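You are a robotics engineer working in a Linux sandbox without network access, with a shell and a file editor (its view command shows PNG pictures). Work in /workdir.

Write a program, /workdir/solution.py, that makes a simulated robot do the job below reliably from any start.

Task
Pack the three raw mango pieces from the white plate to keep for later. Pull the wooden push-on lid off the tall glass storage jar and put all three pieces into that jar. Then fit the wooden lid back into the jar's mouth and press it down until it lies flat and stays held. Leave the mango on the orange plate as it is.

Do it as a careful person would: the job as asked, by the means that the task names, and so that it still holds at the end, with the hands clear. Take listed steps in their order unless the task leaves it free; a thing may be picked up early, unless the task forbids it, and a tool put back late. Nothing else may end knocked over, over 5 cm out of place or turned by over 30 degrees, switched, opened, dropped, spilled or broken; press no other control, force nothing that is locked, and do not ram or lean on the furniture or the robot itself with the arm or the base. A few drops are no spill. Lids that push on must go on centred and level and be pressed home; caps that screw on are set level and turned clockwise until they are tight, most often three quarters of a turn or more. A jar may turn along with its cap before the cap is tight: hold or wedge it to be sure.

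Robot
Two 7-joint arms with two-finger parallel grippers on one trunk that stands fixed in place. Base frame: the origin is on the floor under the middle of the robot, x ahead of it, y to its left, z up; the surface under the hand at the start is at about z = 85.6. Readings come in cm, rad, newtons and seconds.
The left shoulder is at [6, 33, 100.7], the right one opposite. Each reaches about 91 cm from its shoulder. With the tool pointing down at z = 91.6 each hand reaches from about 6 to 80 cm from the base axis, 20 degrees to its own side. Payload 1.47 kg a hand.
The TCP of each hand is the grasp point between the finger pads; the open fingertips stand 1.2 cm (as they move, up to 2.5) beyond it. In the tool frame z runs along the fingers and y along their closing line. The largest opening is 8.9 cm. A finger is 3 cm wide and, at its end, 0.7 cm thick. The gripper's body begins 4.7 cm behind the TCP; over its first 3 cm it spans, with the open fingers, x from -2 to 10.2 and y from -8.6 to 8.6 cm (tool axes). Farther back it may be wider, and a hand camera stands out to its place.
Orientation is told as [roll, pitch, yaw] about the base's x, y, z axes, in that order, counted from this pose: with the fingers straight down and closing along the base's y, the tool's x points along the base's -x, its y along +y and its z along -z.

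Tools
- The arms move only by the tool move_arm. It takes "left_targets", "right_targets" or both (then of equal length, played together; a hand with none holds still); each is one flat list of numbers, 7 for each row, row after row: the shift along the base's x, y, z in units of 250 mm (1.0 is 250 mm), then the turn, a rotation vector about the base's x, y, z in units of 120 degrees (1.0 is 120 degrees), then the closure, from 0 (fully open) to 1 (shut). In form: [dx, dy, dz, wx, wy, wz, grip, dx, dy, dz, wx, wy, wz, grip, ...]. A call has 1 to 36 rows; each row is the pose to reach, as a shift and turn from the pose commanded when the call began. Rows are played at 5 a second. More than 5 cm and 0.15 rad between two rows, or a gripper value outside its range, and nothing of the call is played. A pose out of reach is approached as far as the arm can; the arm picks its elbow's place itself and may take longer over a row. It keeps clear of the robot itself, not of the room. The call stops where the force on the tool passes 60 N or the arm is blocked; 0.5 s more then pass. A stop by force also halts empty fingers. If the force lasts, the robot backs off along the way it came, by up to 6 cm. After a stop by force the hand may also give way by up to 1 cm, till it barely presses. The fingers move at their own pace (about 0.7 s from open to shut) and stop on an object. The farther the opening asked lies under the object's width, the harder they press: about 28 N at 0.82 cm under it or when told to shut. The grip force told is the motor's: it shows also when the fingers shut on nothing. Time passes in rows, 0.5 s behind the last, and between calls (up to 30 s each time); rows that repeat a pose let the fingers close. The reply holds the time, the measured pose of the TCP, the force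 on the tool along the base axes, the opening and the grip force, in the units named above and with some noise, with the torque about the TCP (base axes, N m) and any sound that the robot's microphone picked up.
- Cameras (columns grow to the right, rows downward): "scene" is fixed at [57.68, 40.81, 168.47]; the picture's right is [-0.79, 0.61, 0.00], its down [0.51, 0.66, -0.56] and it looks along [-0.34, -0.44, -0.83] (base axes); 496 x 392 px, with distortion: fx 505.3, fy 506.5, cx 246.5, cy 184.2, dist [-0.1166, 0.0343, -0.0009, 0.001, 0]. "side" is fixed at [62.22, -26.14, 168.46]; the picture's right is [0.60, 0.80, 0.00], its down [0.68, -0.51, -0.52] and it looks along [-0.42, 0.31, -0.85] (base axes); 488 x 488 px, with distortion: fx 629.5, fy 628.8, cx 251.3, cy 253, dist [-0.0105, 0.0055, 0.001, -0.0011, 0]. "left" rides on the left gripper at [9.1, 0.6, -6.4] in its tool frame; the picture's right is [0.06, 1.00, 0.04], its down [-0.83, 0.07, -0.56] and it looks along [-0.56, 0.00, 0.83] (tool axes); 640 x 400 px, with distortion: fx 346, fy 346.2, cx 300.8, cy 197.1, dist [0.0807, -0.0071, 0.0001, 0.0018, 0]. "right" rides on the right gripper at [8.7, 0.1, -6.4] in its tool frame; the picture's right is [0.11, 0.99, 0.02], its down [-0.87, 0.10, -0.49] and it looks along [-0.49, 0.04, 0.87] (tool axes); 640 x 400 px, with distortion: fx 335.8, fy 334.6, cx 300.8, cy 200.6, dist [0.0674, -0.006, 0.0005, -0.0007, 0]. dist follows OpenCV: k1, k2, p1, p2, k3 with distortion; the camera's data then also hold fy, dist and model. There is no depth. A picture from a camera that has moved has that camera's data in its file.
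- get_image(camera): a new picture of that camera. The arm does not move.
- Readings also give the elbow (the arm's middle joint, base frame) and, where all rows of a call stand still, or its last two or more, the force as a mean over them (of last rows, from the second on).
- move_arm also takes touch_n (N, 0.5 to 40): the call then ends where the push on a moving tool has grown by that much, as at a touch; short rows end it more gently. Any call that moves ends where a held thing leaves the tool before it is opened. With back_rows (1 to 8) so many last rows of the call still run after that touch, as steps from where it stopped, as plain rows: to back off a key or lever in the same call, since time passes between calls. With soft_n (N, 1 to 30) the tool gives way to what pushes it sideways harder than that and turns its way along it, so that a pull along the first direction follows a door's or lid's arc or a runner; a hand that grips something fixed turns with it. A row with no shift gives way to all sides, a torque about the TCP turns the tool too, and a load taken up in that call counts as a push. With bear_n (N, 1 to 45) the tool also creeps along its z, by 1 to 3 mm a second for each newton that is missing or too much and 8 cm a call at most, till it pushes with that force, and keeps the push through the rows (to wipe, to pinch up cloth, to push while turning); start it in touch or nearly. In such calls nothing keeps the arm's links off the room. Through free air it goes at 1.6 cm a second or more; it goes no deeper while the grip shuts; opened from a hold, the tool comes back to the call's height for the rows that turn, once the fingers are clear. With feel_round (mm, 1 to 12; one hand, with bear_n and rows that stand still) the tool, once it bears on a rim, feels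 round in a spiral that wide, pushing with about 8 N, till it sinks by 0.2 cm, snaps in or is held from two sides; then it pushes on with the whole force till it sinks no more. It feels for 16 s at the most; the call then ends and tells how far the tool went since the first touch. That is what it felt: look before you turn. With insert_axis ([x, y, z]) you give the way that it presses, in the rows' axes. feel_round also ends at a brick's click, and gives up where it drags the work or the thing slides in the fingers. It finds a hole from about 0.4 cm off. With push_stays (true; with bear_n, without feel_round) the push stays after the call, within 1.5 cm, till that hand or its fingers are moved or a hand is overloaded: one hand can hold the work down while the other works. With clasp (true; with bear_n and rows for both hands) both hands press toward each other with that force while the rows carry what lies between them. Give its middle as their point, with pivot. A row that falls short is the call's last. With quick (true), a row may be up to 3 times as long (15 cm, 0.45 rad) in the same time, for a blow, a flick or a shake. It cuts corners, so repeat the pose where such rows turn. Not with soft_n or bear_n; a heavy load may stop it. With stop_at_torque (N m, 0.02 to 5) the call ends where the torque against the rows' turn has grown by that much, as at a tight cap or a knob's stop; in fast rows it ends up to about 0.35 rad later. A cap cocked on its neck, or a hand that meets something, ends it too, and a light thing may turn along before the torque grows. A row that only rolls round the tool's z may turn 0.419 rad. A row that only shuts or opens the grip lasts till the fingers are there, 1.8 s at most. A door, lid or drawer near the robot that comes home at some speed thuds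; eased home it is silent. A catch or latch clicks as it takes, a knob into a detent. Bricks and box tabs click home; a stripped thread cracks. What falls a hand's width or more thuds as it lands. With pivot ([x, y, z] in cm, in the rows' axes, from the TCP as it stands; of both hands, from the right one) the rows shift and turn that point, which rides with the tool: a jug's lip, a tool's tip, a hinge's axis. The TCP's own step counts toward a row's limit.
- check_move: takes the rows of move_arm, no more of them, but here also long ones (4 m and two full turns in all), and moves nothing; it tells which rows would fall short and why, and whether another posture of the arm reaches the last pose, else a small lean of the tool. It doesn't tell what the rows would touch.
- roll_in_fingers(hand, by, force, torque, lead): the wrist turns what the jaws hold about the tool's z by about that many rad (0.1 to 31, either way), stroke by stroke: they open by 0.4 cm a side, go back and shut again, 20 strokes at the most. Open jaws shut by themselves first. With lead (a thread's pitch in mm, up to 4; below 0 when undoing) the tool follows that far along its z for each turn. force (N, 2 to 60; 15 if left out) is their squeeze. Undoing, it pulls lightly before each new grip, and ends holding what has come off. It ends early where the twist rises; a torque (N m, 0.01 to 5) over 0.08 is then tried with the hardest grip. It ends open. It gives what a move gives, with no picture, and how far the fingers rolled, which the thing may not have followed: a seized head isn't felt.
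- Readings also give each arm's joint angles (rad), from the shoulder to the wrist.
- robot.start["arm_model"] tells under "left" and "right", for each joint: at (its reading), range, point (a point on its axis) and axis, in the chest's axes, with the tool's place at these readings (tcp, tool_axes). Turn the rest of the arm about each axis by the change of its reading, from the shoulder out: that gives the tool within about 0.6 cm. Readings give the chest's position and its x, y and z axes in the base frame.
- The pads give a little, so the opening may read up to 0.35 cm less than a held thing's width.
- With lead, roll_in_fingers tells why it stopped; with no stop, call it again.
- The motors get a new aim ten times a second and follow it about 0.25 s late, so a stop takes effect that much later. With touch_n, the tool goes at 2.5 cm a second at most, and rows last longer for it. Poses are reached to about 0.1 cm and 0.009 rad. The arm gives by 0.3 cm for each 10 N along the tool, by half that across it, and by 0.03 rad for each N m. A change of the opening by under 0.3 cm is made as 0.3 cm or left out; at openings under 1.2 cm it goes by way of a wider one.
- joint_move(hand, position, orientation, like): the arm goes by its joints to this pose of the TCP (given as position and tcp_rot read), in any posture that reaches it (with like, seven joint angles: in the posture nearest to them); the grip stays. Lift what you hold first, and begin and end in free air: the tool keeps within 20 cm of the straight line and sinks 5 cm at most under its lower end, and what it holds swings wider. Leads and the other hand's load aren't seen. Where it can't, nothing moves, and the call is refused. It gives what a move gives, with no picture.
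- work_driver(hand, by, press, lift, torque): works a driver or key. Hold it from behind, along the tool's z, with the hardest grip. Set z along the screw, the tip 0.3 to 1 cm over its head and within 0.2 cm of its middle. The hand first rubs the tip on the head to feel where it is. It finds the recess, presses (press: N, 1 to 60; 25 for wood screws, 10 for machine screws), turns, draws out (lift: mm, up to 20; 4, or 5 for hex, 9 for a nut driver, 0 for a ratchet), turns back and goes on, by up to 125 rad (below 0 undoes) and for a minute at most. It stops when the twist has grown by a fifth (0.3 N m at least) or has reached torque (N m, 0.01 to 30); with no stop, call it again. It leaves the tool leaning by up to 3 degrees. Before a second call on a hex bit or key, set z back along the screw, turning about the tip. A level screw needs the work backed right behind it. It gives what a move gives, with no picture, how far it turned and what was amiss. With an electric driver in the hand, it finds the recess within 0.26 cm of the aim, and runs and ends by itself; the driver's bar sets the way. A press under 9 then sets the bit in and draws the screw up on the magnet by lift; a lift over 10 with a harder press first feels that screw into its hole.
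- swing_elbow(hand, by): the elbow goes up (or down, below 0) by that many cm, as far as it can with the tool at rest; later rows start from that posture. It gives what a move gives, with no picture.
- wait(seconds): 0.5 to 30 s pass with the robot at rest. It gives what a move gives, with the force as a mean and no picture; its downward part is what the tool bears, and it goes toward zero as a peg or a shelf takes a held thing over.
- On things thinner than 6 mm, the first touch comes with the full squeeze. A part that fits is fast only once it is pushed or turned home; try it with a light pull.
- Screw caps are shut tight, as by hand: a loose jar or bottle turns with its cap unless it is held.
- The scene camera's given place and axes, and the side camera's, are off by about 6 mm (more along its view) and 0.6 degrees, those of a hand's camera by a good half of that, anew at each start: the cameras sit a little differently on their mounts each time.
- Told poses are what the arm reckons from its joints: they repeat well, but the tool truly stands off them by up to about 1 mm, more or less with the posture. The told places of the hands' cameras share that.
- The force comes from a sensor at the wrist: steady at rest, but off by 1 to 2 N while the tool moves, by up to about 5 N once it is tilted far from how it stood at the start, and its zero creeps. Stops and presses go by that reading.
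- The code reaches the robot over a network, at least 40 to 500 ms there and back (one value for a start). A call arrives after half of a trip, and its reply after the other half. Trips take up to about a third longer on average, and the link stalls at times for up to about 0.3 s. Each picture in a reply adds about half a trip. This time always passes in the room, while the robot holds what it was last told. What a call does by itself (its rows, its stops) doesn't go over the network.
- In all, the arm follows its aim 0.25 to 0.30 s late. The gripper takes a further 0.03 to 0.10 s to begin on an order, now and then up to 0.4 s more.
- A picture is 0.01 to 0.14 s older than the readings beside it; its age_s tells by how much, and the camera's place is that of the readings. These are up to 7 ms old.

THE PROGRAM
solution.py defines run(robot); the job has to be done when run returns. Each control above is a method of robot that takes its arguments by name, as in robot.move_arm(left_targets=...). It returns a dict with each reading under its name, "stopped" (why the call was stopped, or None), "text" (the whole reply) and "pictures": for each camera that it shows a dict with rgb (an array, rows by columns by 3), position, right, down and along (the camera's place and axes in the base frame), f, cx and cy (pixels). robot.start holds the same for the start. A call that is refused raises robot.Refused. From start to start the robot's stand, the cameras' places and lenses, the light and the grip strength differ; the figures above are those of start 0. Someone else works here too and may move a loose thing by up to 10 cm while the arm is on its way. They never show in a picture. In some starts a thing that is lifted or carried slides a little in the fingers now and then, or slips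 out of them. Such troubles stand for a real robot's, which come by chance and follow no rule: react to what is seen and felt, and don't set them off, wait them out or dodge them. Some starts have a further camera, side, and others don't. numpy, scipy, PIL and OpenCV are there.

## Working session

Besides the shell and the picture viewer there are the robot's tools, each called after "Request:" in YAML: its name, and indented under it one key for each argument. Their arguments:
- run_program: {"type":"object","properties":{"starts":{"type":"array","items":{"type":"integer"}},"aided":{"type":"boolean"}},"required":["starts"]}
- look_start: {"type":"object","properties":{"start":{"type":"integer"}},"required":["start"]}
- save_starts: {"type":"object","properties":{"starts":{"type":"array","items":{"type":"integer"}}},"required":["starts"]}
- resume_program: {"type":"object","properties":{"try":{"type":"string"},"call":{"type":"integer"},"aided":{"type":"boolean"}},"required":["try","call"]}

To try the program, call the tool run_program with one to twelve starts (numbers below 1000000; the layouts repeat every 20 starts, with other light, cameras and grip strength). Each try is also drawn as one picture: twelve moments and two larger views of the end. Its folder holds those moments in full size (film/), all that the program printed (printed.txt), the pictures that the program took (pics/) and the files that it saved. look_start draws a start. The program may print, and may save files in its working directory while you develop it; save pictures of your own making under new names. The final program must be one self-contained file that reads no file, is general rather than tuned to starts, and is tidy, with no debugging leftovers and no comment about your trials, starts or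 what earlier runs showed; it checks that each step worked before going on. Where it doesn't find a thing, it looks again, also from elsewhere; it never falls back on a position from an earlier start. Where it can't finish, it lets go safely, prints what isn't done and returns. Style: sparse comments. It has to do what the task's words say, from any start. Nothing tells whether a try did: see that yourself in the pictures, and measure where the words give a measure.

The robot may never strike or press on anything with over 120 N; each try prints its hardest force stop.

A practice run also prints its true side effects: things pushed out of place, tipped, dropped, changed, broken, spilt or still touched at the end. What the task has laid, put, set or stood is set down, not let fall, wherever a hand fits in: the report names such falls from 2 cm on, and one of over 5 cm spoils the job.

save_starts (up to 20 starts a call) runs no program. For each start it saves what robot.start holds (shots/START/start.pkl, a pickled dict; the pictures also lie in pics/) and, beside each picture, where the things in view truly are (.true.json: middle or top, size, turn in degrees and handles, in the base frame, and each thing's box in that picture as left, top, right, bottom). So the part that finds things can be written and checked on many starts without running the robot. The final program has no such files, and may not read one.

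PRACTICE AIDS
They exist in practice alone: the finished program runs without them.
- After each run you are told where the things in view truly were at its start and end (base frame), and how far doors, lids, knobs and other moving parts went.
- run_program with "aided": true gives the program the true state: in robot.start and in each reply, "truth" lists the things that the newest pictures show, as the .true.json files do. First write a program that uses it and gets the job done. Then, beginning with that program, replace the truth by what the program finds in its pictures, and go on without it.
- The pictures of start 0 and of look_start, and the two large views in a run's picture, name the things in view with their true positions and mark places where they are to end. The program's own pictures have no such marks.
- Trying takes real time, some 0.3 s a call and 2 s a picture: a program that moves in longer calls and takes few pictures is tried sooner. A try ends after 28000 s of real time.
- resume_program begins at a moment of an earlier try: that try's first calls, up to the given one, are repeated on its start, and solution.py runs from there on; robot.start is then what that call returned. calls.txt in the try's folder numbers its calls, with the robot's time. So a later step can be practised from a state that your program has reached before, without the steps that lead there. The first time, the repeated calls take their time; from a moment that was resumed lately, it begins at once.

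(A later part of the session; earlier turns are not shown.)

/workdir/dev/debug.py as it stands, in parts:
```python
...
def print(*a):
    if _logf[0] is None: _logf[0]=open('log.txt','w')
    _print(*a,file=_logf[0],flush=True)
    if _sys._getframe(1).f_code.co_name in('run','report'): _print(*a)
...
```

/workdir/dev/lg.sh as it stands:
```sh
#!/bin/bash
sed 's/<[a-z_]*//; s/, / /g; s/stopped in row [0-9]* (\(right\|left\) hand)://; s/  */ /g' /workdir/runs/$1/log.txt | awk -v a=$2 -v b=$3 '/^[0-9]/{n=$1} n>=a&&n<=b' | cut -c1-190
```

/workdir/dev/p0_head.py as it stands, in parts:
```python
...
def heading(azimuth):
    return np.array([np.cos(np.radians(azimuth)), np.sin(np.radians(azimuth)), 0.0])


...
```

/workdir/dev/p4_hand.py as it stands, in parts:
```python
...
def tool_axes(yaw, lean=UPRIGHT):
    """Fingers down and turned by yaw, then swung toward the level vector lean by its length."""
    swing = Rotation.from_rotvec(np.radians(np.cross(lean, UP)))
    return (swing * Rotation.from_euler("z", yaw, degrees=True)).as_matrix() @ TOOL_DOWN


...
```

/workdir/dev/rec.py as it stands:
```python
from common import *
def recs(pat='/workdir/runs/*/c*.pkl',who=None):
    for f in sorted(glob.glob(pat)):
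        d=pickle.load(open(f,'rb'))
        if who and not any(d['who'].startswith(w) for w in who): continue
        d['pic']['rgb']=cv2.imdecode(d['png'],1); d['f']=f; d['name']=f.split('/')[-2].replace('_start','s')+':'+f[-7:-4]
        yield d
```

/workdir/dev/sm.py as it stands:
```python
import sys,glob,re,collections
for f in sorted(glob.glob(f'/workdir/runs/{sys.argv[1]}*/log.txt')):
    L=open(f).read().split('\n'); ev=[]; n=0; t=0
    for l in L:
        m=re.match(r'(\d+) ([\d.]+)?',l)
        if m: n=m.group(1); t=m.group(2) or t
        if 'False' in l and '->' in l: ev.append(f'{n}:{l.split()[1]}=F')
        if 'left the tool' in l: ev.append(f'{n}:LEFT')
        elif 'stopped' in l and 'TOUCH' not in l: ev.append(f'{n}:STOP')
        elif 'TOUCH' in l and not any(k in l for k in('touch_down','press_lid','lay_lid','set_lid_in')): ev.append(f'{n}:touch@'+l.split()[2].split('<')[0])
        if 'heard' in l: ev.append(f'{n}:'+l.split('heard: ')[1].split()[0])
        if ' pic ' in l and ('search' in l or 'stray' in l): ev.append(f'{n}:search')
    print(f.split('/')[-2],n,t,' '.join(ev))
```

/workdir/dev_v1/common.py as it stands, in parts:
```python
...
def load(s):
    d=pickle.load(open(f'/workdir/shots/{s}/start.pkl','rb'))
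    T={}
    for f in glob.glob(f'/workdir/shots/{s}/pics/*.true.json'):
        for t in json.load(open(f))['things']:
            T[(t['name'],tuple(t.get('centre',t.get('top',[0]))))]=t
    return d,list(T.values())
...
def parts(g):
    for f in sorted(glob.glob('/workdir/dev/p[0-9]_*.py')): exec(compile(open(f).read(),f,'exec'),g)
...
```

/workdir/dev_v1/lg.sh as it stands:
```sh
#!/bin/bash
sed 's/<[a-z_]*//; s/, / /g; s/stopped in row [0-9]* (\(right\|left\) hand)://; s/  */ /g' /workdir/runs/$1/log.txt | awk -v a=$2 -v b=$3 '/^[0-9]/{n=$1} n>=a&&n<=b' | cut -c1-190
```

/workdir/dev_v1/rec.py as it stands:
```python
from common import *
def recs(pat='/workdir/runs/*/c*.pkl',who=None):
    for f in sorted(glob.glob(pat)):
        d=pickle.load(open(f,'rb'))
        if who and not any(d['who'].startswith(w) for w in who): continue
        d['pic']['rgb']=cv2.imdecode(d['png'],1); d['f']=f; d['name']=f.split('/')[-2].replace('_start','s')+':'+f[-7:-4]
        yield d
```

Request:
run_program:
  starts: [16,2,9,10,12,14,17,18,19]
  aided: true

```text
start 16: the program ran to its end; ended at 225 s after 153 calls; force stops 0; side effects: none; picture: runs/007_start16/film.png
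truly, at the start (base frame, cm): glass storage jar middle [53.1, 8.5, 92.0], turned -98.0 degrees; raw mango piece middle [49.4, -11.6, 87.6], turned -84.0 degrees; raw mango piece middle [53.1, -18.3, 87.5], turned -84.0 degrees; raw mango piece middle [46.0, -18.0, 87.5], turned -84.0 degrees; lid middle [53.1, 8.5, 98.0], turned -98.0 degrees; side plate middle [49.8, -15.6, 87.3], turned -84.0 degrees
truly, at the end (base frame, cm): glass storage jar middle [53.2, 8.5, 92.0], turned -97.0 degrees; raw mango piece middle [53.3, 8.0, 87.5], turned -91.0 degrees; raw mango piece middle [55.4, 7.7, 87.4], turned -64.0 degrees; raw mango piece middle [50.4, 8.1, 87.3], turned -125.0 degrees; lid middle [53.2, 8.5, 98.0], turned -98.0 degrees; side plate middle [49.7, -15.7, 87.3], turned -85.0 degrees; pickle jar lid middle [71.6, -21.3, 95.9], turned -88.0 degrees; raw mango piece middle [68.5, 17.5, 87.4], turned -79.0 degrees; raw mango piece middle [68.5, 19.5, 87.4], turned 106.0 degrees; raw mango piece middle [69.4, 18.5, 88.1], turned 86.0 degrees; raw mango piece middle [69.1, 21.5, 87.3], turned 56.0 degrees; raw mango piece middle [70.4, 16.3, 88.1], turned 103.0 degrees; raw mango piece middle [69.6, 17.8, 87.2], turned -75.0 degrees; raw mango piece middle [69.7, 14.8, 87.3], turned -129.0 degrees; raw mango piece middle [69.8, 19.2, 87.3], turned 171.0 degrees; raw mango piece middle [70.7, 19.9, 87.9], turned -24.0 degrees
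The mango is packed and the lid is home.

start 2: the program ran to its end; ended at 239 s after 135 calls; force stops 0; side effects: none; picture: runs/007_start2/film.png
truly, at the start (base frame, cm): glass storage jar middle [40.6, -0.9, 92.5], turned -88.0 degrees; raw mango piece middle [36.7, -18.7, 88.1], turned -95.0 degrees; raw mango piece middle [39.1, -26.0, 87.9], turned -95.0 degrees; raw mango piece middle [32.2, -24.3, 87.9], turned -95.0 degrees; lid middle [40.6, -0.9, 98.5], turned -88.0 degrees; side plate middle [36.4, -22.7, 87.8], turned -95.0 degrees; pickle jar lid middle [55.6, -30.1, 96.3], turned -79.0 degrees; pickle jar middle [55.6, -30.1, 91.7], turned -79.0 degrees; teaspoon middle [58.5, -22.0, 87.5], turned -20.0 degrees; raw mango piece middle [56.6, 8.7, 88.6], turned 85.0 degrees; raw mango piece middle [55.6, 7.7, 87.8], turned -81.0 degrees
truly, at the end (base frame, cm): glass storage jar middle [40.6, -0.7, 92.5], turned -88.0 degrees; raw mango piece middle [41.6, -0.8, 87.7], turned -73.0 degrees; raw mango piece middle [39.1, -3.7, 88.2], turned 101.0 degrees; raw mango piece middle [38.2, -2.7, 87.6], turned -44.0 degrees; lid middle [40.6, -0.7, 98.5], turned -90.0 degrees; side plate middle [36.4, -22.8, 87.8], turned -94.0 degrees; raw mango piece middle [56.6, 8.7, 88.6], turned 85.0 degrees; raw mango piece middle [55.7, 9.7, 87.9], turned 104.0 degrees; raw mango piece middle [55.6, 7.7, 87.8], turned -81.0 degrees; raw mango piece middle [57.5, 6.5, 88.6], turned 101.0 degrees; raw mango piece middle [56.3, 11.7, 87.7], turned 55.0 degrees; raw mango piece middle [56.7, 8.0, 87.7], turned -77.0 degrees; raw mango piece middle [56.7, 5.0, 87.8], turned -131.0 degrees; raw mango piece middle [57.0, 9.4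, 87.7], turned 170.0 degrees; raw mango piece middle [58.0, 10.1, 88.4], turned -25.0 degrees; raw mango piece middle [58.0, 4.4, 88.4], turned -161.0 degrees
truly, parts that move: kitchen scale tare button slides from 0 (shut) to 2 (open) mm: -0 at the start, -0 to -0 on the way, -0 at the end
The mango is packed and the lid is home.

start 9: the program ran to its end; ended at 252 s after 135 calls; force stops 0; side effects: none; picture: runs/007_start9/film.png
truly, at the start (base frame, cm): glass storage jar middle [38.0, 8.2, 91.2], turned -92.0 degrees; raw mango piece middle [37.4, -10.8, 86.8], turned -103.0 degrees; raw mango piece middle [38.8, -18.4, 86.7], turned -103.0 degrees; raw mango piece middle [32.2, -15.8, 86.7], turned -103.0 degrees; lid middle [38.0, 8.2, 97.2], turned -92.0 degrees; side plate middle [36.5, -14.8, 86.5], turned -103.0 degrees; pickle jar lid middle [59.2, -20.5, 95.0], turned -34.0 degrees; raw mango piece middle [52.3, 20.0, 87.3], turned 95.0 degrees; raw mango piece middle [51.5, 18.9, 86.5], turned -70.0 degrees; raw mango piece middle [53.6, 18.0, 87.3], turned 111.0 degrees; raw mango piece middle [51.3, 20.8, 86.6], turned 115.0 degrees; raw mango piece middle [53.1, 16.4, 86.5], turned -120.0 degrees; raw mango piece middle [54.5, 16.0, 87.1], turned -151.0 degrees; raw mango piece middle [51.5, 22.9, 86.4], turned 65.0 degrees; raw mango piece middle [52.6, 19.4, 86.4], turned -66.0 degrees; raw mango piece middle [53.4, 21.6, 87.1], turned -15.0 degrees
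truly, at the end (base frame, cm): glass storage jar middle [38.2, 8.3, 91.2], turned -91.0 degrees; raw mango piece middle [38.6, 6.9, 86.7], turned -98.0 degrees; raw mango piece middle [39.8, 8.9, 86.5], turned -44.0 degrees; raw mango piece middle [36.8, 9.1, 86.5], turned -53.0 degrees; lid middle [38.2, 8.3, 97.2], turned -91.0 degrees; side plate middle [36.5, -14.8, 86.5], turned -103.0 degrees; raw mango piece middle [52.3, 20.0, 87.3], turned 95.0 degrees; raw mango piece middle [51.3, 20.8, 86.6], turned 115.0 degrees; raw mango piece middle [51.5, 18.9, 86.5], turned -70.0 degrees; raw mango piece middle [51.5, 22.9, 86.4], turned 65.0 degrees; raw mango piece middle [53.6, 18.0, 87.3], turned 111.0 degrees; raw mango piece middle [52.6, 19.4, 86.4], turned -66.0 degrees; raw mango piece middle [52.6, 20.8, 86.4], turned 180.0 degrees; raw mango piece middle [53.4, 21.6, 87.1], turned -15.0 degrees; raw mango piece middle [53.1, 16.4, 86.5], turned -120.0 degrees; raw mango piece middle [52.9, 22.7, 86.4], turned 127.0 degrees
The mango is packed and the lid is home.

start 10: the program ran to its end; ended at 141 s after 88 calls; force stops 0; side effects: none; picture: runs/007_start10/film.png
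truly, at the start (base frame, cm): glass storage jar middle [38.5, 2.6, 92.4], turned -89.0 degrees; raw mango piece middle [36.5, -15.1, 88.1], turned -106.0 degrees; raw mango piece middle [37.5, -22.7, 87.9], turned -106.0 degrees; raw mango piece middle [31.0, -19.8, 87.9], turned -106.0 degrees; lid middle [38.5, 2.6, 98.5], turned -89.0 degrees; side plate middle [35.4, -18.9, 87.7], turned -106.0 degrees; pickle jar lid middle [57.1, -24.2, 96.3], turned -36.0 degrees; raw mango piece middle [53.7, 14.5, 88.6], turned 89.0 degrees; raw mango piece middle [52.8, 15.5, 87.8], turned 108.0 degrees; raw mango piece middle [52.8, 13.5, 87.8], turned -76.0 degrees; raw mango piece middle [54.8, 12.4, 88.6], turned 105.0 degrees; raw mango piece middle [53.2, 17.6, 87.7], turned 59.0 degrees; raw mango piece middle [55.0, 16.0, 88.4], turned -21.0 degrees; pickle jar middle [57.1, -24.2, 91.6], turned -36.0 degrees; raw mango piece middle [53.9, 13.9, 87.6], turned -72.0 degrees; raw mango piece middle [54.1, 15.3, 87.7], turned 174.0 degrees
truly, at the end (base frame, cm): glass storage jar middle [38.5, 2.6, 92.4], turned -89.0 degrees; raw mango piece middle [36.5, -15.1, 88.1], turned -106.0 degrees; raw mango piece middle [37.5, -22.7, 87.9], turned -106.0 degrees; raw mango piece middle [31.0, -19.8, 87.9], turned -106.0 degrees; lid middle [38.5, 2.6, 98.5], turned -89.0 degrees; raw mango piece middle [53.7, 14.5, 88.6], turned 89.0 degrees; raw mango piece middle [52.8, 13.5, 87.8], turned -76.0 degrees; raw mango piece middle [52.8, 15.5, 87.8], turned 108.0 degrees; raw mango piece middle [54.8, 12.4, 88.6], turned 105.0 degrees; raw mango piece middle [53.2, 17.6, 87.7], turned 59.0 degrees; raw mango piece middle [53.9, 13.9, 87.6], turned -72.0 degrees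; raw mango piece middle [54.1, 10.9, 87.8], turned -126.0 degrees; raw mango piece middle [55.0, 16.0, 88.4], turned -21.0 degrees; raw mango piece middle [55.4, 10.4, 88.4], turned -157.0 degrees; raw mango piece middle [54.6, 17.2, 87.7], turned 121.0 degrees; raw mango piece middle [55.4, 14.5, 87.7], turned 166.0 degrees
Stopped: the jar could not be held.
Not done: taking the lid off; packing the mango (0 of 3 pieces put in); pressing the lid home.

start 12: the program ran to its end; ended at 204 s after 135 calls; force stops 0; side effects: none; picture: runs/007_start12/film.png
truly, at the start (base frame, cm): glass storage jar middle [40.1, 8.8, 90.7], turned -96.0 degrees; raw mango piece middle [38.1, -13.1, 86.3], turned -79.0 degrees; raw mango piece middle [42.4, -19.5, 86.2], turned -79.0 degrees; raw mango piece middle [35.3, -19.8, 86.2], turned -79.0 degrees; lid middle [40.1, 8.8, 96.7], turned -96.0 degrees; side plate middle [38.9, -17.1, 86.0], turned -79.0 degrees; raw mango piece middle [55.8, 20.3, 86.8], turned 93.0 degrees; raw mango piece middle [55.0, 19.2, 86.0], turned -72.0 degrees; raw mango piece middle [57.0, 18.2, 86.8], turned 109.0 degrees; raw mango piece middle [54.8, 21.2, 86.1], turned 112.0 degrees; raw mango piece middle [56.4, 16.7, 86.0], turned -123.0 degrees; raw mango piece middle [57.8, 16.3, 86.6], turned -153.0 degrees; pickle jar lid middle [62.3, -19.6, 94.5], turned -98.0 degrees; raw mango piece middle [56.0, 19.7, 85.9], turned -69.0 degrees; raw mango piece middle [55.1, 23.3, 86.0], turned 63.0 degrees; raw mango piece middle [56.9, 21.9, 86.6], turned -17.0 degrees
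truly, at the end (base frame, cm): glass storage jar middle [40.1, 9.0, 90.7], turned -96.0 degrees; raw mango piece middle [41.7, 7.7, 86.0], turned -79.0 degrees; raw mango piece middle [38.3, 8.5, 86.0], turned -153.0 degrees; raw mango piece middle [42.9, 8.8, 86.2], turned 167.0 degrees; lid middle [40.1, 9.0, 96.7], turned -91.0 degrees; side plate middle [38.8, -17.1, 86.0], turned -79.0 degrees; raw mango piece middle [55.8, 20.3, 86.8], turned 93.0 degrees; raw mango piece middle [54.8, 21.2, 86.1], turned 112.0 degrees; raw mango piece middle [55.0, 19.2, 86.0], turned -72.0 degrees; raw mango piece middle [55.1, 23.3, 86.0], turned 63.0 degrees; raw mango piece middle [57.0, 18.2, 86.8], turned 109.0 degrees; raw mango piece middle [56.0, 19.7, 85.9], turned -69.0 degrees; raw mango piece middle [56.1, 21.1, 86.0], turned 178.0 degrees; raw mango piece middle [56.4, 16.7, 86.0], turned -123.0 degrees; raw mango piece middle [56.9, 21.9, 86.6], turned -17.0 degrees; raw mango piece middle [56.5, 23.0, 86.0], turned 125.0 degrees
The mango is packed and the lid is home.

start 14: the program ran to its end; ended at 202 s after 134 calls; force stops 0; side effects: none; picture: runs/007_start14/film.png
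truly, at the start (base frame, cm): glass storage jar middle [39.3, -1.8, 91.3], turned -76.0 degrees; raw mango piece middle [35.8, -20.6, 86.9], turned -97.0 degrees; raw mango piece middle [38.0, -28.0, 86.7], turned -97.0 degrees; raw mango piece middle [31.1, -26.2, 86.8], turned -97.0 degrees; lid middle [39.3, -1.8, 97.3], turned -76.0 degrees; side plate middle [35.3, -24.6, 86.6], turned -97.0 degrees; pickle jar lid middle [55.5, -30.7, 95.1], turned -63.0 degrees; pickle jar middle [55.5, -30.7, 90.5], turned -63.0 degrees; raw mango piece middle [55.0, 8.3, 87.4], turned 86.0 degrees; raw mango piece middle [54.2, 9.3, 86.7], turned 105.0 degrees; raw mango piece middle [54.1, 7.4, 86.6], turned -79.0 degrees
truly, at the end (base frame, cm): glass storage jar middle [39.3, -1.7, 91.3], turned -76.0 degrees; raw mango piece middle [40.2, -2.2, 86.8], turned -87.0 degrees; raw mango piece middle [37.5, -0.6, 86.6], turned -66.0 degrees; raw mango piece middle [37.1, -3.1, 86.6], turned 27.0 degrees; lid middle [39.3, -1.7, 97.3], turned -70.0 degrees; side plate middle [35.3, -24.6, 86.6], turned -96.0 degrees; raw mango piece middle [55.0, 8.3, 87.4], turned 86.0 degrees; raw mango piece middle [54.2, 9.3, 86.7], turned 105.0 degrees; raw mango piece middle [54.1, 7.4, 86.6], turned -79.0 degrees; raw mango piece middle [56.0, 6.1, 87.4], turned 102.0 degrees; raw mango piece middle [54.7, 11.4, 86.5], turned 56.0 degrees; raw mango piece middle [55.2, 7.7, 86.5], turned -76.0 degrees; raw mango piece middle [55.5, 9.1, 86.5], turned 171.0 degrees; raw mango piece middle [55.2, 4.7, 86.6], turned -130.0 degrees; raw mango piece middle [56.4, 9.8, 87.2], turned -24.0 degrees; raw mango piece middle [56.5, 4.1, 87.2], turned -160.0 degrees
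The mango is packed and the lid is home.

start 17: the program ran to its end; ended at 199 s after 135 calls; force stops 0; side effects: none; picture: runs/007_start17/film.png
truly, at the start (base frame, cm): glass storage jar middle [36.9, 5.5, 91.9], turned -78.0 degrees; raw mango piece middle [35.6, -12.2, 87.5], turned -70.0 degrees; raw mango piece middle [40.8, -17.9, 87.4], turned -70.0 degrees; raw mango piece middle [33.9, -19.3, 87.4], turned -70.0 degrees; lid middle [36.9, 5.5, 97.9], turned -78.0 degrees; pickle jar lid middle [57.1, -19.6, 95.7], turned -48.0 degrees; side plate middle [37.0, -16.0, 87.2], turned -70.0 degrees; pickle jar middle [57.1, -19.6, 91.1], turned -48.0 degrees; raw mango piece middle [51.2, 19.2, 88.0], turned 94.0 degrees; raw mango piece middle [52.5, 17.2, 88.0], turned 111.0 degrees; raw mango piece middle [50.4, 18.1, 87.2], turned -71.0 degrees; raw mango piece middle [50.2, 20.1, 87.3], turned 114.0 degrees; raw mango piece middle [53.3, 15.3, 87.8], turned -151.0 degrees; raw mango piece middle [52.0, 15.7, 87.2], turned -121.0 degrees; raw mango piece middle [52.3, 20.9, 87.8], turned -16.0 degrees; raw mango piece middle [51.5, 18.6, 87.1], turned -67.0 degrees
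truly, at the end (base frame, cm): glass storage jar middle [37.0, 5.7, 91.9], turned -78.0 degrees; raw mango piece middle [38.2, 3.9, 87.4], turned -108.0 degrees; raw mango piece middle [35.2, 8.2, 87.2], turned 9.0 degrees; raw mango piece middle [36.6, 5.7, 87.3], turned -111.0 degrees; lid middle [37.0, 5.7, 97.9], turned -72.0 degrees; side plate middle [37.0, -16.0, 87.2], turned -70.0 degrees; raw mango piece middle [51.2, 19.2, 88.0], turned 94.0 degrees; raw mango piece middle [50.4, 18.1, 87.2], turned -71.0 degrees; raw mango piece middle [50.2, 20.1, 87.3], turned 114.0 degrees; raw mango piece middle [52.5, 17.2, 88.0], turned 111.0 degrees; raw mango piece middle [52.0, 15.7, 87.2], turned -121.0 degrees; raw mango piece middle [51.5, 18.6, 87.1], turned -67.0 degrees; raw mango piece middle [50.4, 22.2, 87.1], turned 64.0 degrees; raw mango piece middle [51.5, 20.0, 87.1], turned 179.0 degrees; raw mango piece middle [52.3, 20.9, 87.8], turned -16.0 degrees; raw mango piece middle [53.3, 15.3, 87.8], turned -151.0 degrees
truly, parts that move: kitchen scale tare button slides from 0 (shut) to 2 (open) mm: -0 at the start, -0 to -0 on the way, -0 at the end
The mango is packed and the lid is home.

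start 18: the program ran to its end; ended at 270 s after 134 calls; force stops 0; side effects: none; picture: runs/007_start18/film.png
truly, at the start (base frame, cm): glass storage jar middle [39.5, 4.8, 91.4], turned -89.0 degrees; raw mango piece middle [39.4, -15.4, 87.0], turned -96.0 degrees; raw mango piece middle [41.5, -22.8, 86.9], turned -96.0 degrees; raw mango piece middle [34.7, -20.9, 86.9], turned -96.0 degrees; lid middle [39.5, 4.8, 97.4], turned -89.0 degrees; side plate middle [38.9, -19.4, 86.7], turned -96.0 degrees; pickle jar lid middle [61.0, -22.4, 95.2], turned -117.0 degrees; pickle jar middle [61.0, -22.4, 90.6], turned -117.0 degrees
truly, at the end (base frame, cm): glass storage jar middle [39.5, 4.9, 91.4], turned -89.0 degrees; raw mango piece middle [40.7, 2.7, 86.9], turned -72.0 degrees; raw mango piece middle [38.2, 6.3, 86.6], turned 109.0 degrees; raw mango piece middle [41.0, 5.1, 86.7], turned -4.0 degrees; lid middle [39.5, 4.9, 97.4], turned -89.0 degrees; side plate middle [38.8, -19.4, 86.7], turned -97.0 degrees; raw mango piece middle [55.6, 17.6, 87.5], turned 92.0 degrees; raw mango piece middle [54.8, 16.5, 86.7], turned -73.0 degrees; raw mango piece middle [54.7, 18.5, 86.8], turned 111.0 degrees; raw mango piece middle [56.8, 15.5, 87.5], turned 108.0 degrees; raw mango piece middle [55.0, 20.6, 86.7], turned 62.0 degrees; raw mango piece middle [55.9, 16.9, 86.6], turned -69.0 degrees; raw mango piece middle [56.2, 14.0, 86.7], turned -124.0 degrees; raw mango piece middle [56.0, 18.4, 86.7], turned 177.0 degrees; raw mango piece middle [56.8, 19.1, 87.3], turned -18.0 degrees; raw mango piece middle [57.6, 13.5, 87.3], turned -154.0 degrees
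truly, parts that move: top right unit drawer slides from 0 (shut) to 655 (open) mm: -0 at the start, -0 to -0 on the way, -0 at the end
The mango is packed and the lid is home.

start 19: the program ran to its end; ended at 211 s after 134 calls; force stops 0; side effects: none; picture: runs/007_start19/film.png
truly, at the start (base frame, cm): glass storage jar middle [40.4, 7.5, 92.5], turned -73.0 degrees; raw mango piece middle [38.4, -9.5, 88.1], turned -97.0 degrees; raw mango piece middle [40.5, -16.9, 87.9], turned -97.0 degrees; raw mango piece middle [33.7, -15.0, 88.0], turned -97.0 degrees; lid middle [40.4, 7.5, 98.5], turned -73.0 degrees; side plate middle [37.9, -13.5, 87.8], turned -97.0 degrees; pickle jar lid middle [59.2, -19.3, 96.3], turned -99.0 degrees; pickle jar middle [59.2, -19.3, 91.7], turned -99.0 degrees; teaspoon middle [59.8, -11.0, 87.5], turned 4.0 degrees; kitchen scale tare button middle [49.6, -45.5, 88.7], slid to -0.0 (shut 0.0, open 0.2); mixing spoon middle [60.0, -1.9, 87.7], turned -8.0 degrees
truly, at the end (base frame, cm): glass storage jar middle [40.3, 7.5, 92.5], turned -74.0 degrees; raw mango piece middle [41.8, 6.0, 87.8], turned -68.0 degrees; raw mango piece middle [40.4, 6.5, 87.8], turned -76.0 degrees; raw mango piece middle [39.0, 4.7, 87.8], turned 172.0 degrees; lid middle [40.3, 7.5, 98.5], turned -74.0 degrees; side plate middle [37.8, -13.5, 87.8], turned -97.0 degrees; raw mango piece middle [55.4, 20.2, 88.6], turned 92.0 degrees; raw mango piece middle [54.5, 19.2, 87.8], turned -73.0 degrees; raw mango piece middle [54.4, 21.1, 87.9], turned 111.0 degrees; raw mango piece middle [56.5, 18.1, 88.6], turned 108.0 degrees; raw mango piece middle [54.7, 23.2, 87.7], turned 62.0 degrees; raw mango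 piece middle [55.6, 19.6, 87.7], turned -69.0 degrees; raw mango piece middle [56.0, 16.6, 87.8], turned -123.0 degrees; raw mango piece middle [55.7, 21.0, 87.7], turned 177.0 degrees; raw mango piece middle [56.5, 21.8, 88.4], turned -18.0 degrees; raw mango piece middle [57.3, 16.2, 88.4], turned -154.0 degrees
truly, parts that move: kitchen scale tare button slides from 0 (shut) to 2 (open) mm: -0 at the start, -0 to -0 on the way, -0 at the end
The mango is packed and the lid is home.
```

```bash
cd /workdir/dev && python3 sm.py 007; ./lg.sh 007_start10 0 28 | grep -v "TRUE [rsl]"; python3 t2.py '007*'
```

```text
007_start10 88 140.8 12:STOP 12:try_holding_jar=F 26:STOP 26:try_holding_jar=F 40:STOP 40:try_holding_jar=F 54:STOP 54:try_holding_jar=F 68:STOP 68:try_holding_jar=F 82:STOP 82:try_holding_jar=F
007_start12 135 203.5 25:pop 127:snap
007_start14 134 201.6 23:pop 126:snap
007_start16 153 225.1 23:pop 46:LEFT 48:pick_piece=F 145:snap
007_start17 135 199.2 23:pop 127:snap
007_start18 134 269.6 23:pop 126:snap
007_start19 134 211.1 25:pop 121:snap
007_start2 135 238.4 23:pop 122:snap
007_start9 135 252.0 23:pop 127:snap
 TRUE glass storage jar [38.5 2.6 92.4] top 98.1 yaw -89.0 tilt 0
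 -> calibrate ([-0.2 -0.18 -0.22 0. -0. -0. ] 1.00)
 -> calibrate ([ 0.17 0.43 0.99 0. 0. -0. ] 0.96)
 -> find_plate ([ 36.16 -19.55 85.6 ] 0.69)
 -> find_plate ([ 36.16 -18.8 85.6 ] 0.87)
1 3.9 try_holding_jar L [35.88 20.43 115.76] [ 0 0 99] F [0.0 0.0 0.1] w 8.88 0.1 j [0.941 -0.51 -0.363 1.927 -0.175 1.696 -0.815] 
2 7.1 try_holding_jar L [36.96 13.58 108.75] [ 35 90 135] F [-0.6 0.6 -1.8] w 8.88 0.1 j [1.243 -1.47 -1.171 2.887 0.408 0.401 -1.566] 
3 12.0 try_holding_jar R [33.83 -20.33 116.05] [ 0 0 -166] F [0.2 -0.2 0.1] w 8.88 0.1 
4 15.0 try_holding_jar R [34.72 -19.27 113.77] [ 0 0 99] F [0.4 -0.1 0.1] w 8.88 0.1 
5 16.7 view_of R [39.7 -1.11 116.1] [ 0 0 99] F [-0.1 -0.2 0.4] w 8.88 0.0 
6 pic right view_of
 -> track_lid [38.57 2.8 99.97]
7 23.3 beside_jar L [36.97 12.66 94.44] [ 71 90 170] F [-0.7 0.2 -1.6] w 8.88 0.0 j [1.328 -1.468 -1.716 2.915 0.272 0.337 -1.979] 
8 pic left try_holding_jar
9 pic right try_holding_jar
 -> track_lid [38.56 2.98 99.69]
10 25.9 beside_jar L [37.63 8.86 94.23] [ 69 90 168] F [-0.6 0.5 -1.6] w 8.88 0.1 j [1.518 -1.545 -1.726 2.897 0.278 0.148 -1.995] 
11 pic right try_holding_jar
 -> track_lid [ 38.61 2.85 100.2 ]
12 29.1 beside_jar L [37.97 6.4 95.03] [-14 89 86] F [-0.3 0.5 -2.0] w 8.88 0.1 j [1.642 -1.585 -1.688 2.89 0.281 0.009 -1.97] the arm was blocked (forearm on something outside) the left for
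 -> try_holding_jar False
13 30.7 release_jar L [36.86 12.81 95.05] [-16 89 83] F [-0.6 0.3 -2.0] w 8.88 0.1 j [1.307 -1.466 -1.688 2.932 0.258 0.325 -1.946] hardest press of base trunk or arm so far: 56 N stops so f
14 32.0 hold_jar R [41.54 -13.08 116.08] [ 0 0 99] F [-0.2 0.1 0.0] w 8.88 0.0 hardest press of base trunk or arm so far: 56 N stops so far: 1
15 33.5 hold_jar L [36.88 12.86 108.75] [-12 89 87] F [-0.6 0.3 -2.0] w 8.88 0.0 j [1.272 -1.475 -1.162 2.901 0.374 0.353 -1.531] hardest press of base trunk or arm so far: 56 N stops so far
16 34.7 view_of R [40.66 -6.91 127.57] [ 0 0 99] F [-0.3 -0.2 0.0] w 8.88 0.2 hardest press of base trunk or arm so far: 56 N stops so far: 1
17 pic right view_of
18 35.9 try_holding_jar L [36.76 13.89 109.01] [-48 90 51] F [-0.3 0.5 -2.1] w 8.88 0.0 j [1.23 -1.489 -1.173 2.892 0.367 0.41 -1.531] hardest press of base trunk or arm so far: 56 N stops s
19 37.3 view_of R [39.57 -0.91 116.21] [ 0 0 99] F [0.2 -0.3 0.0] w 8.88 0.1 hardest press of base trunk or arm so far: 56 N stops so far: 1
20 pic right view_of
 -> track_lid [38.6 2.86 99.97]
21 44.0 beside_jar L [36.94 12.68 94.51] [-67 90 32] F [-0.4 0.6 -1.9] w 8.88 0.1 j [1.323 -1.48 -1.724 2.918 0.23 0.333 -1.953] hardest press of base trunk or arm so far: 56 N stops so far:
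22 pic left try_holding_jar
23 pic right try_holding_jar
 -> track_lid [38.55 2.96 99.69]
24 46.7 beside_jar L [37.53 8.85 94.13] [-50 90 49] F [-0.7 0.9 -2.0] w 8.88 0.1 j [1.515 -1.553 -1.742 2.901 0.232 0.145 -1.97] hardest press of base trunk or arm so far: 56 N stops so far:
25 pic right try_holding_jar
 -> track_lid [ 38.6 2.81 100.21]
26 49.8 beside_jar L [37.83 6.63 95.0] [-29 89 71] F [-0.7 0.6 -2.1] w 8.88 0.1 j [1.627 -1.585 -1.7 2.901 0.236 0.009 -1.943] the arm was blocked (forearm on something outside) the left for
 -> try_holding_jar False
27 51.4 release_jar L [36.79 12.8 95.01] [-31 89 69] F [-0.4 0.3 -2.0] w 8.88 0.0 j [1.302 -1.478 -1.7 2.939 0.216 0.314 -1.923] hardest press of base trunk or arm so far: 62 N stops so far:
28 52.7 hold_jar R [41.41 -12.76 116.27] [ 0 0 99] F [0.0 -0.3 0.3] w 8.88 0.1 hardest press of base trunk or arm so far: 62 N stops so far: 2
(0, 0) 5 [0.1  0.15 0.21 0.23] [0.  1.  3.4 5. ] [1.07 1.14 1.18 1.19] [1.45 1.92 1.95 1.98] [0.06 0.06 0.07 0.07]
(0, 1) 16 [0.02 0.11 0.2  0.23] [0.  1.5 6.  8. ] [0.91 1.19 1.23 1.25] [1.37 1.83 2.07 2.09] [0.05 0.06 0.06 0.06]
(0, 2) 23 [0.03 0.13 0.22 0.25] [ 0.   3.  10.6 14. ] [0.97 1.06 1.17 1.22] [1.35 1.77 1.96 2.04] [0.05 0.06 0.06 0.06]
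(0, 3) 11 [0.01 0.08 0.16 0.18] [ 0.  4. 16. 69.] [0.85 1.13 1.22 1.23] [1.16 1.44 1.51 1.8 ] [0.05 0.06 0.06 0.06]
(1, 0) 1 [0.08 0.08 0.08 0.08] [4. 4. 4. 4.] [1.12 1.12 1.12 1.12] [2. 2. 2. 2.] [0.06 0.06 0.06 0.06]
(1, 1) 20 [0.02 0.07 0.17 0.19] [1. 3. 6. 7.] [0.97 1.11 1.16 1.22] [1.38 1.84 1.99 2.35] [0.05 0.06 0.06 0.07]
(1, 2) 50 [0.   0.13 0.21 0.26] [ 0.  4. 10. 20.] [1.03 1.16 1.24 1.29] [1.42 1.69 2.03 2.18] [0.05 0.06 0.06 0.08]
(1, 3) 33 [0.04 0.2  0.38 0.5 ] [ 0.   3.   7.6 74. ] [1.   1.14 1.29 1.37] [1.41 1.8  1.9  2.35] [0.05 0.06 0.06 0.08]
(1, 4) 21 [0.14 0.32 0.83 1.23] [ 1. 10. 69. 85.] [0.89 1.25 1.34 1.38] [1.25 1.68 2.25 2.35] [0.05 0.06 0.07 0.07]
4 1
```

View /workdir/runs/007_start10/film.png

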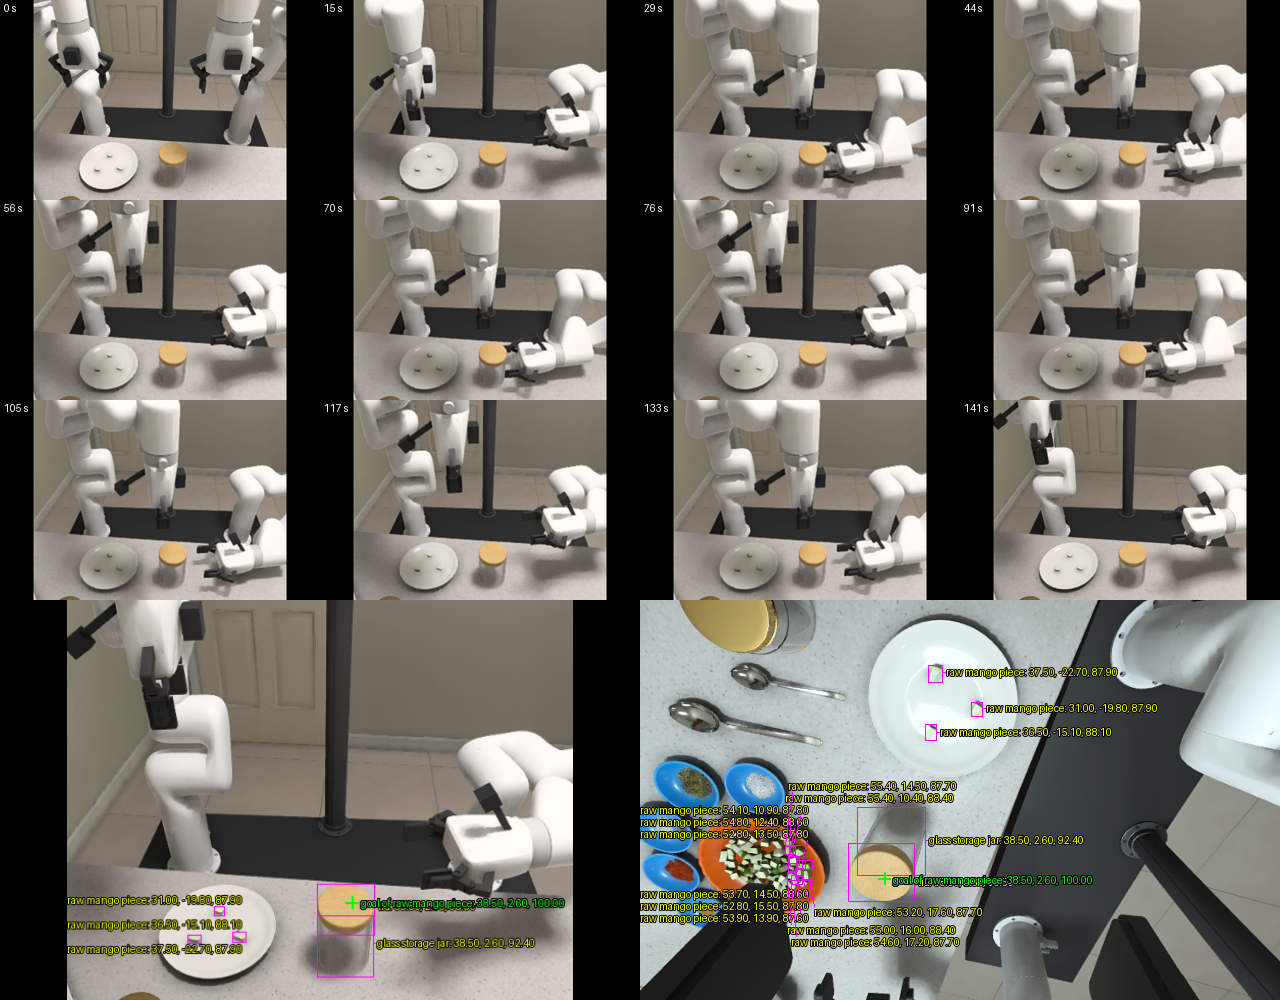

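```bash
cd /workdir/dev && grep -m1 blocked ../runs/007_start10/log.txt | cut -c150-; python3 - <<'E'
from rec import *
seen=set()
for d in recs(who=['view_of<survey','view_of<hold']):
    r=d['name'].split(':')[0]
    if r in seen: continue
    seen.add(r); R=d['read']; print(r,R['left_position'],'elbow',R['left_elbow'],np.round(R['left_joint angles'],2))
d,T=load(0); print(d['arm_model']['left'])
E
ls; ls ..
```

```text
1.97] stopped in row 8 (left hand): the arm was blocked (forearm on something outside) the left forearm leant on something, up to 57 N hardest press of base, trunk or arm so far: 56 N stops so far: 1
005s11 [35.03, 12.11, 92.9] elbow [4.19, 62.41, 105.19] [ 1.33 -1.39 -1.73  2.93  0.44  0.39 -2.16]
005s15 [69.67, 6.87, 94.15] elbow [26.59, 26.09, 121.0] [ 0.4   0.65 -0.35  1.83  2.13  1.36 -2.45]
006s1 [51.27, 13.04, 109.61] elbow [4.78, 40.3, 129.5] [ 0.88 -0.34 -0.8   2.48  1.76  1.   -2.35]
006s13 [35.31, -2.84, 94.4] elbow [11.8, 29.69, 129.7] [ 0.84  0.05 -0.42  2.68  2.02  1.4  -2.76]
006s16 [52.98, 8.86, 93.76] elbow [19.5, 59.11, 95.79] [ 1.87 -1.72 -1.65  2.56  0.35 -0.17 -2.08]
006s2 [40.55, -0.58, 94.29] elbow [11.7, 26.31, 129.09] [ 1.41  0.17 -1.06  2.65  2.13  1.48 -2.72]
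006s3 [36.23, 7.48, 94.28] elbow [12.0, 56.88, 117.42] [ 1.6  -0.97 -1.54  2.79  1.36  0.61 -2.74]
006s4 [40.17, 7.4, 92.73] elbow [15.1, 53.9, 119.91] [ 1.75 -0.84 -1.66  2.7   1.59  0.7  -2.93]
006s5 [40.18, 9.27, 92.75] elbow [11.0, 62.31, 98.8] [ 1.56 -1.61 -1.74  2.87  0.45  0.01 -2.19]
006s6 [38.47, 4.87, 94.43] elbow [11.42, 31.8, 129.9] [ 1.04  0.02 -0.88  2.73  1.87  1.46 -2.75]
006s7 [39.41, -0.39, 93.27] elbow [11.78, 25.89, 128.99] [ 1.41  0.18 -1.05  2.68  2.15  1.5  -2.74]
006s8 [36.67, 3.23, 92.63] elbow [12.49, 26.51, 128.99] [ 1.32  0.19 -1.11  2.72  1.91  1.63 -2.77]
007s10 [36.89, 12.81, 108.67] elbow [2.21, 62.11, 105.49] [ 1.28 -1.48 -1.17  2.9   0.37  0.35 -1.54]
007s12 [40.01, 9.32, 92.58] elbow [13.48, 46.0, 126.4] [ 1.74 -0.47 -1.74  2.72  1.63  1.07 -2.87]
007s14 [39.23, -1.36, 93.09] elbow [12.6, 26.0, 128.9] [ 1.25  0.18 -0.88  2.65  2.12  1.5  -2.75]
007s16 [52.99, 8.83, 93.78] elbow [19.52, 59.11, 95.8] [ 1.87 -1.73 -1.65  2.55  0.36 -0.16 -2.09]
007s17 [36.98, 5.98, 93.86] elbow [13.5, 48.21, 125.09] [ 1.72 -0.58 -1.59  2.74  1.59  0.95 -2.84]
007s18 [39.38, 5.18, 93.18] elbow [15.7, 48.29, 124.29] [ 1.84 -0.61 -1.68  2.69  1.7   0.9  -2.91]
007s19 [40.31, 7.91, 94.28] elbow [13.72, 56.8, 116.78] [ 1.67 -0.99 -1.57  2.71  1.5   0.55 -2.84]
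007s2 [40.55, -0.67, 94.26] elbow [11.7, 26.4, 129.2] [ 1.41  0.17 -1.06  2.65  2.13  1.47 -2.72]
007s9 [38.05, 8.63, 92.98] elbow [10.89, 62.41, 101.7] [ 1.56 -1.51 -1.72  2.86  0.49  0.17 -2.19]
{'at': [0.70825, -0.44733, -0.15603, 1.82177, -0.07051, 1.76296, -2.5878], 'range': [[-3.05433, 3.05433], [-2.02458, 2.05949], [-3.05433, 3.05433], [-0.05236, 3.15905], [-3.05433, 3.05433], [-1.65806, 3.10669], [-3.05433, 3.05433]], 'point': [[6.0, 33.0, 0.0], [6.0, 33.0, 0.0], [-3.63, 41.25, 26.42], [0.46, 38.82, 28.66], [28.08, 22.35, 42.76], [28.08, 22.35, 42.76], [34.54, 18.37, 33.05]], 'axis': [[0.0, 0.0, -1.0], [0.6505, 0.7595, 0.0], [0.3285, -0.2814, -0.9016], [0.5362, 0.8414, -0.0672], [-0.8347, 0.5168, -0.1901], [0.5261, 0.8504, 0.002], [-0.0003, -0.0021, 1.0]], 'slides': [False, False, False, False, False, False, False], 'tcp': [34.55, 18.4, 18.08], 'tool_axes': [[-1.0, 0.0002, -0.0003], [0.0002, 1.0, 0.0021], [0.0003, 0.0021, -1.0]]}
build.sh
col.py
common.py
debug.py
fitfing.py
fx.pkl
lg.sh
lib0.py
p0_head.py
p1_view.py
p2_lid.py
p3_plate.py
p4_hand.py
p5_job.py
rec.py
sm.py
t1.py
t2.py
t3.py
tlid.py
tlid2.py
top.py
tpc.py
tpl.py
dev
dev_v1
pics
runs
shots
solution.py
start0
```

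```bash
cd /workdir/dev && cat > kin.py <<'E'
from rec import *
parts(globals())
d,T=load(0); M=d['arm_model']['left']
def fk(q,M=M):
    R=np.eye(3); t=np.zeros(3); pts=[]
    for a,a0,p,ax in zip(q,M['at'],np.array(M['point']),np.array(M['axis'])):
        pts.append(R@p+t); r=Rot.from_rotvec(ax*(a-a0)).as_matrix(); t=t+R@(p-r@p); R=R@r
    z=np.array([0,0,100.7])
    return R@M['tcp']+t+z,R@np.array(M['tool_axes']).T,np.array(pts)+z
def null(P,A,q0,js):
    q=np.array(q0,float); out=[]
    for j7 in js:
        f=lambda x:(lambda p,a,_:np.r_[p-P,30*Rot.from_matrix(a@A.T).as_rotvec()])(*fk(np.r_[x,j7]))
        r=least_squares(f,q[:6]); q=np.r_[r.x,j7]; pts=fk(q)[2]; out.append((q,r.cost,pts[3],pts[4]))
    return out
if __name__=='__main__':
    for q in ([1.642,-1.585,-1.688,2.89,0.281,0.009,-1.97],[1.56,-1.61,-1.74,2.87,0.45,0.01,-2.19],[1.87,-1.72,-1.65,2.56,0.35,-0.17,-2.08],[1.41,0.17,-1.06,2.65,2.13,1.48,-2.72]):
        p,a,pts=fk(q); print(p,'elbow',pts[3],'wrist',pts[4])
    for P,az in (((38.5,2.8,94.2),-81),((38.5,2.8,94.2),-95),((53,8.8,93.8),-65),((35,12,93),-93)):
        print(P,az); A=tool_axes(az+180,90*heading(az))
        for q,c,e,w in null(np.array(P),A,[1.41,0.17,-1.06,2.65,2.13,1.48,-2.72],[-2.72,-2.6,-2.4,-2.2]): print('  ',q,round(c,3),'elbow',e,'wrist',w)
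E
python3 kin.py; for r in 007_start16 007_start2 007_start12; do ./lg.sh $r 0 14 | grep " L " | sed 's/F \[.*w//'; done
```

```text
[38.04  6.43 94.99] elbow [13.29 61.84 99.67] wrist [26.95 29.52 98.23]
[40.16  9.35 92.59] elbow [10.87 62.29 98.66] wrist [27.62 31.48 97.07]
[52.81  8.72 93.89] elbow [19.53 59.08 95.93] wrist [36.44 28.35 97.57]
[40.36 -0.58 94.17] elbow [ 11.73  26.34 129.14] wrist [ 32.59  23.05 101.09]
(38.5, 2.8, 94.2) -81
   [ 1.63  0.16 -1.4   2.72  2.    1.56 -2.72] 0.0 elbow [ 10.82  27.03 129.46] wrist [ 31.56  26.68 101.13]
   [ 1.77  0.47 -1.52  2.75  2.14  1.82 -2.6 ] 0.0 elbow [  8.48  18.69 126.68] wrist [ 30.77  26.56 100.71]
   [ 1.82  0.83 -1.52  2.78  2.38  2.08 -2.4 ] 0.0 elbow [  5.8   10.54 120.23] wrist [29.57 26.37 99.8 ]
   [ 1.85  1.09 -1.49  2.81  2.63  2.23 -2.2 ] 0.0 elbow [  3.91   6.43 113.96] wrist [28.57 26.21 98.67]
(38.5, 2.8, 94.2) -95
   [-0.64  0.26  0.82  2.53  1.57  1.37 -2.72] 0.046 elbow [ 17.06  36.4  128.12] wrist [ 37.37  27.66 100.85]
   [-1.19  0.88  1.43  2.55  1.21  0.75 -2.6 ] 0.0 elbow [ 19.51  52.44 118.74] wrist [ 36.74  27.72 100.71]
   [-1.24  1.21  1.49  2.59  0.89  0.48 -2.4 ] 0.0 elbow [ 19.93  57.35 110.66] wrist [35.53 27.83 99.8 ]
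   [-1.26  1.38  1.48  2.63  0.61  0.37 -2.2 ] 0.0 elbow [ 19.7   58.91 105.9 ] wrist [34.53 27.92 98.67]
(53, 8.8, 93.8) -65
   [ 0.28  0.23 -0.19  2.45  2.07  1.38 -2.72] 0.0 elbow [ 17.64  30.68 128.  ] wrist [ 39.75  29.85 100.73]
   [ 1.07  0.4  -1.    2.48  2.2   1.61 -2.6 ] 0.0 elbow [ 16.67  22.8  126.55] wrist [ 39.02  29.5  100.31]
   [ 1.36  0.74 -1.29  2.52  2.42  1.86 -2.4 ] 0.0 elbow [ 15.22  13.67 121.38] wrist [37.92 28.99 99.4 ]
   [ 1.46  1.02 -1.37  2.54  2.65  2.02 -2.2 ] 0.0 elbow [ 13.92   8.26 115.23] wrist [37.   28.56 98.27]
(35, 12, 93) -93
   [ 1.74 -0.33 -1.88  2.68  1.27  1.35 -2.72] 0.0 elbow [ 12.85  43.03 127.88] wrist [33.18 36.8  99.93]
   [ 1.57 -0.69 -1.71  2.71  1.07  1.04 -2.6 ] 0.0 elbow [ 11.13  52.14 122.91] wrist [32.38 36.85 99.51]
   [ 1.5  -1.02 -1.68  2.75  0.79  0.78 -2.4 ] 0.0 elbow [  9.33  58.62 115.49] wrist [31.16 36.91 98.6 ]
   [ 1.46 -1.23 -1.71  2.78  0.52  0.65 -2.2 ] 0.0 elbow [  8.01  61.29 109.75] wrist [30.15 36.96 97.47]
1 5.0 try_holding_jar L [45.44 24.66 115.55] [ 0 0 115]  8.89 0.1 j [0.787 -0.244 -0.476 1.721 -0.115 1.637 -0.815] 
2 8.0 try_holding_jar L [48.38 18.32 108.55] [-178 90 -64]  8.89 0.1 j [1.396 -1.381 -1.234 2.688 0.567 0.173 -1.758] 
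7 24.4 beside_jar L [48.98 17.57 93.72] [-175 90 -60]  8.89 0.2 j [1.482 -1.567 -1.691 2.693 0.407 0.117 -2.087] 
10 26.9 beside_jar L [50.56 14.07 93.7] [-166 90 -51]  8.89 0.1 j [1.637 -1.637 -1.679 2.649 0.396 -0.012 -2.094] 
12 30.1 beside_jar L [53.01 8.84 93.78] [-158 90 -43]  8.89 0.0 j [1.869 -1.724 -1.651 2.553 0.363 -0.164 -2.093] 
13 31.8 try_holding_jar L [52.99 8.83 93.78] [-155 90 -40]  8.43 27.5 j [1.869 -1.726 -1.651 2.553 0.361 -0.164 -2.093] 
1 4.0 try_holding_jar L [37.08 16.7 115.78] [ 0 0 101]  8.88 0.0 j [0.386 -0.38 0.07 1.866 0.028 1.658 -0.922] 
2 7.3 try_holding_jar L [38.37 9.82 108.66] [-58 90 43]  8.88 0.1 j [0.887 -0.719 -0.728 2.754 1.506 0.918 -2.269] 
7 25.2 beside_jar L [38.77 8.84 94.24] [-32 90 70]  8.88 0.0 j [1.222 -0.026 -1.201 2.759 1.761 1.464 -2.763] 
10 28.7 beside_jar L [39.48 4.93 94.27] [-30 90 71]  8.88 0.1 j [1.279 0.042 -1.112 2.724 1.92 1.463 -2.756] 
12 32.5 beside_jar L [40.54 -0.74 94.27] [-35 90 66]  8.88 0.1 j [1.415 0.169 -1.061 2.644 2.135 1.471 -2.716] 
13 33.9 try_holding_jar L [40.56 -0.69 94.27] [-17 90 84]  8.43 24.1 j [1.414 0.168 -1.061 2.644 2.135 1.47 -2.714] 
1 3.9 try_holding_jar L [36.12 26.46 114.07] [ 0 0 103]  8.88 0.0 j [0.209 -0.531 0.002 2.03 0.003 1.646 -1.133] 
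2 6.9 try_holding_jar L [37.68 19.64 107.09] [168 90 -89]  8.88 0.2 j [0.604 -0.761 -0.888 2.78 1.176 1.152 -2.183] 
7 23.8 beside_jar L [37.82 18.77 92.72] [161 90 -96]  8.88 0.0 j [1.346 -0.37 -1.723 2.759 1.293 1.285 -2.747] 
10 26.3 beside_jar L [38.7 14.97 92.61] [172 90 -85]  8.88 0.0 j [1.485 -0.415 -1.709 2.759 1.424 1.187 -2.789] 
12 29.5 beside_jar L [40.03 9.3 92.6] [-166 90 -63]  8.88 0.1 j [1.745 -0.473 -1.738 2.716 1.632 1.066 -2.868] 
13 30.8 try_holding_jar L [40.01 9.32 92.58] [ 156 90 -100]  8.45 28.0 j [1.745 -0.473 -1.738 2.716 1.632 1.066 -2.868] 
```

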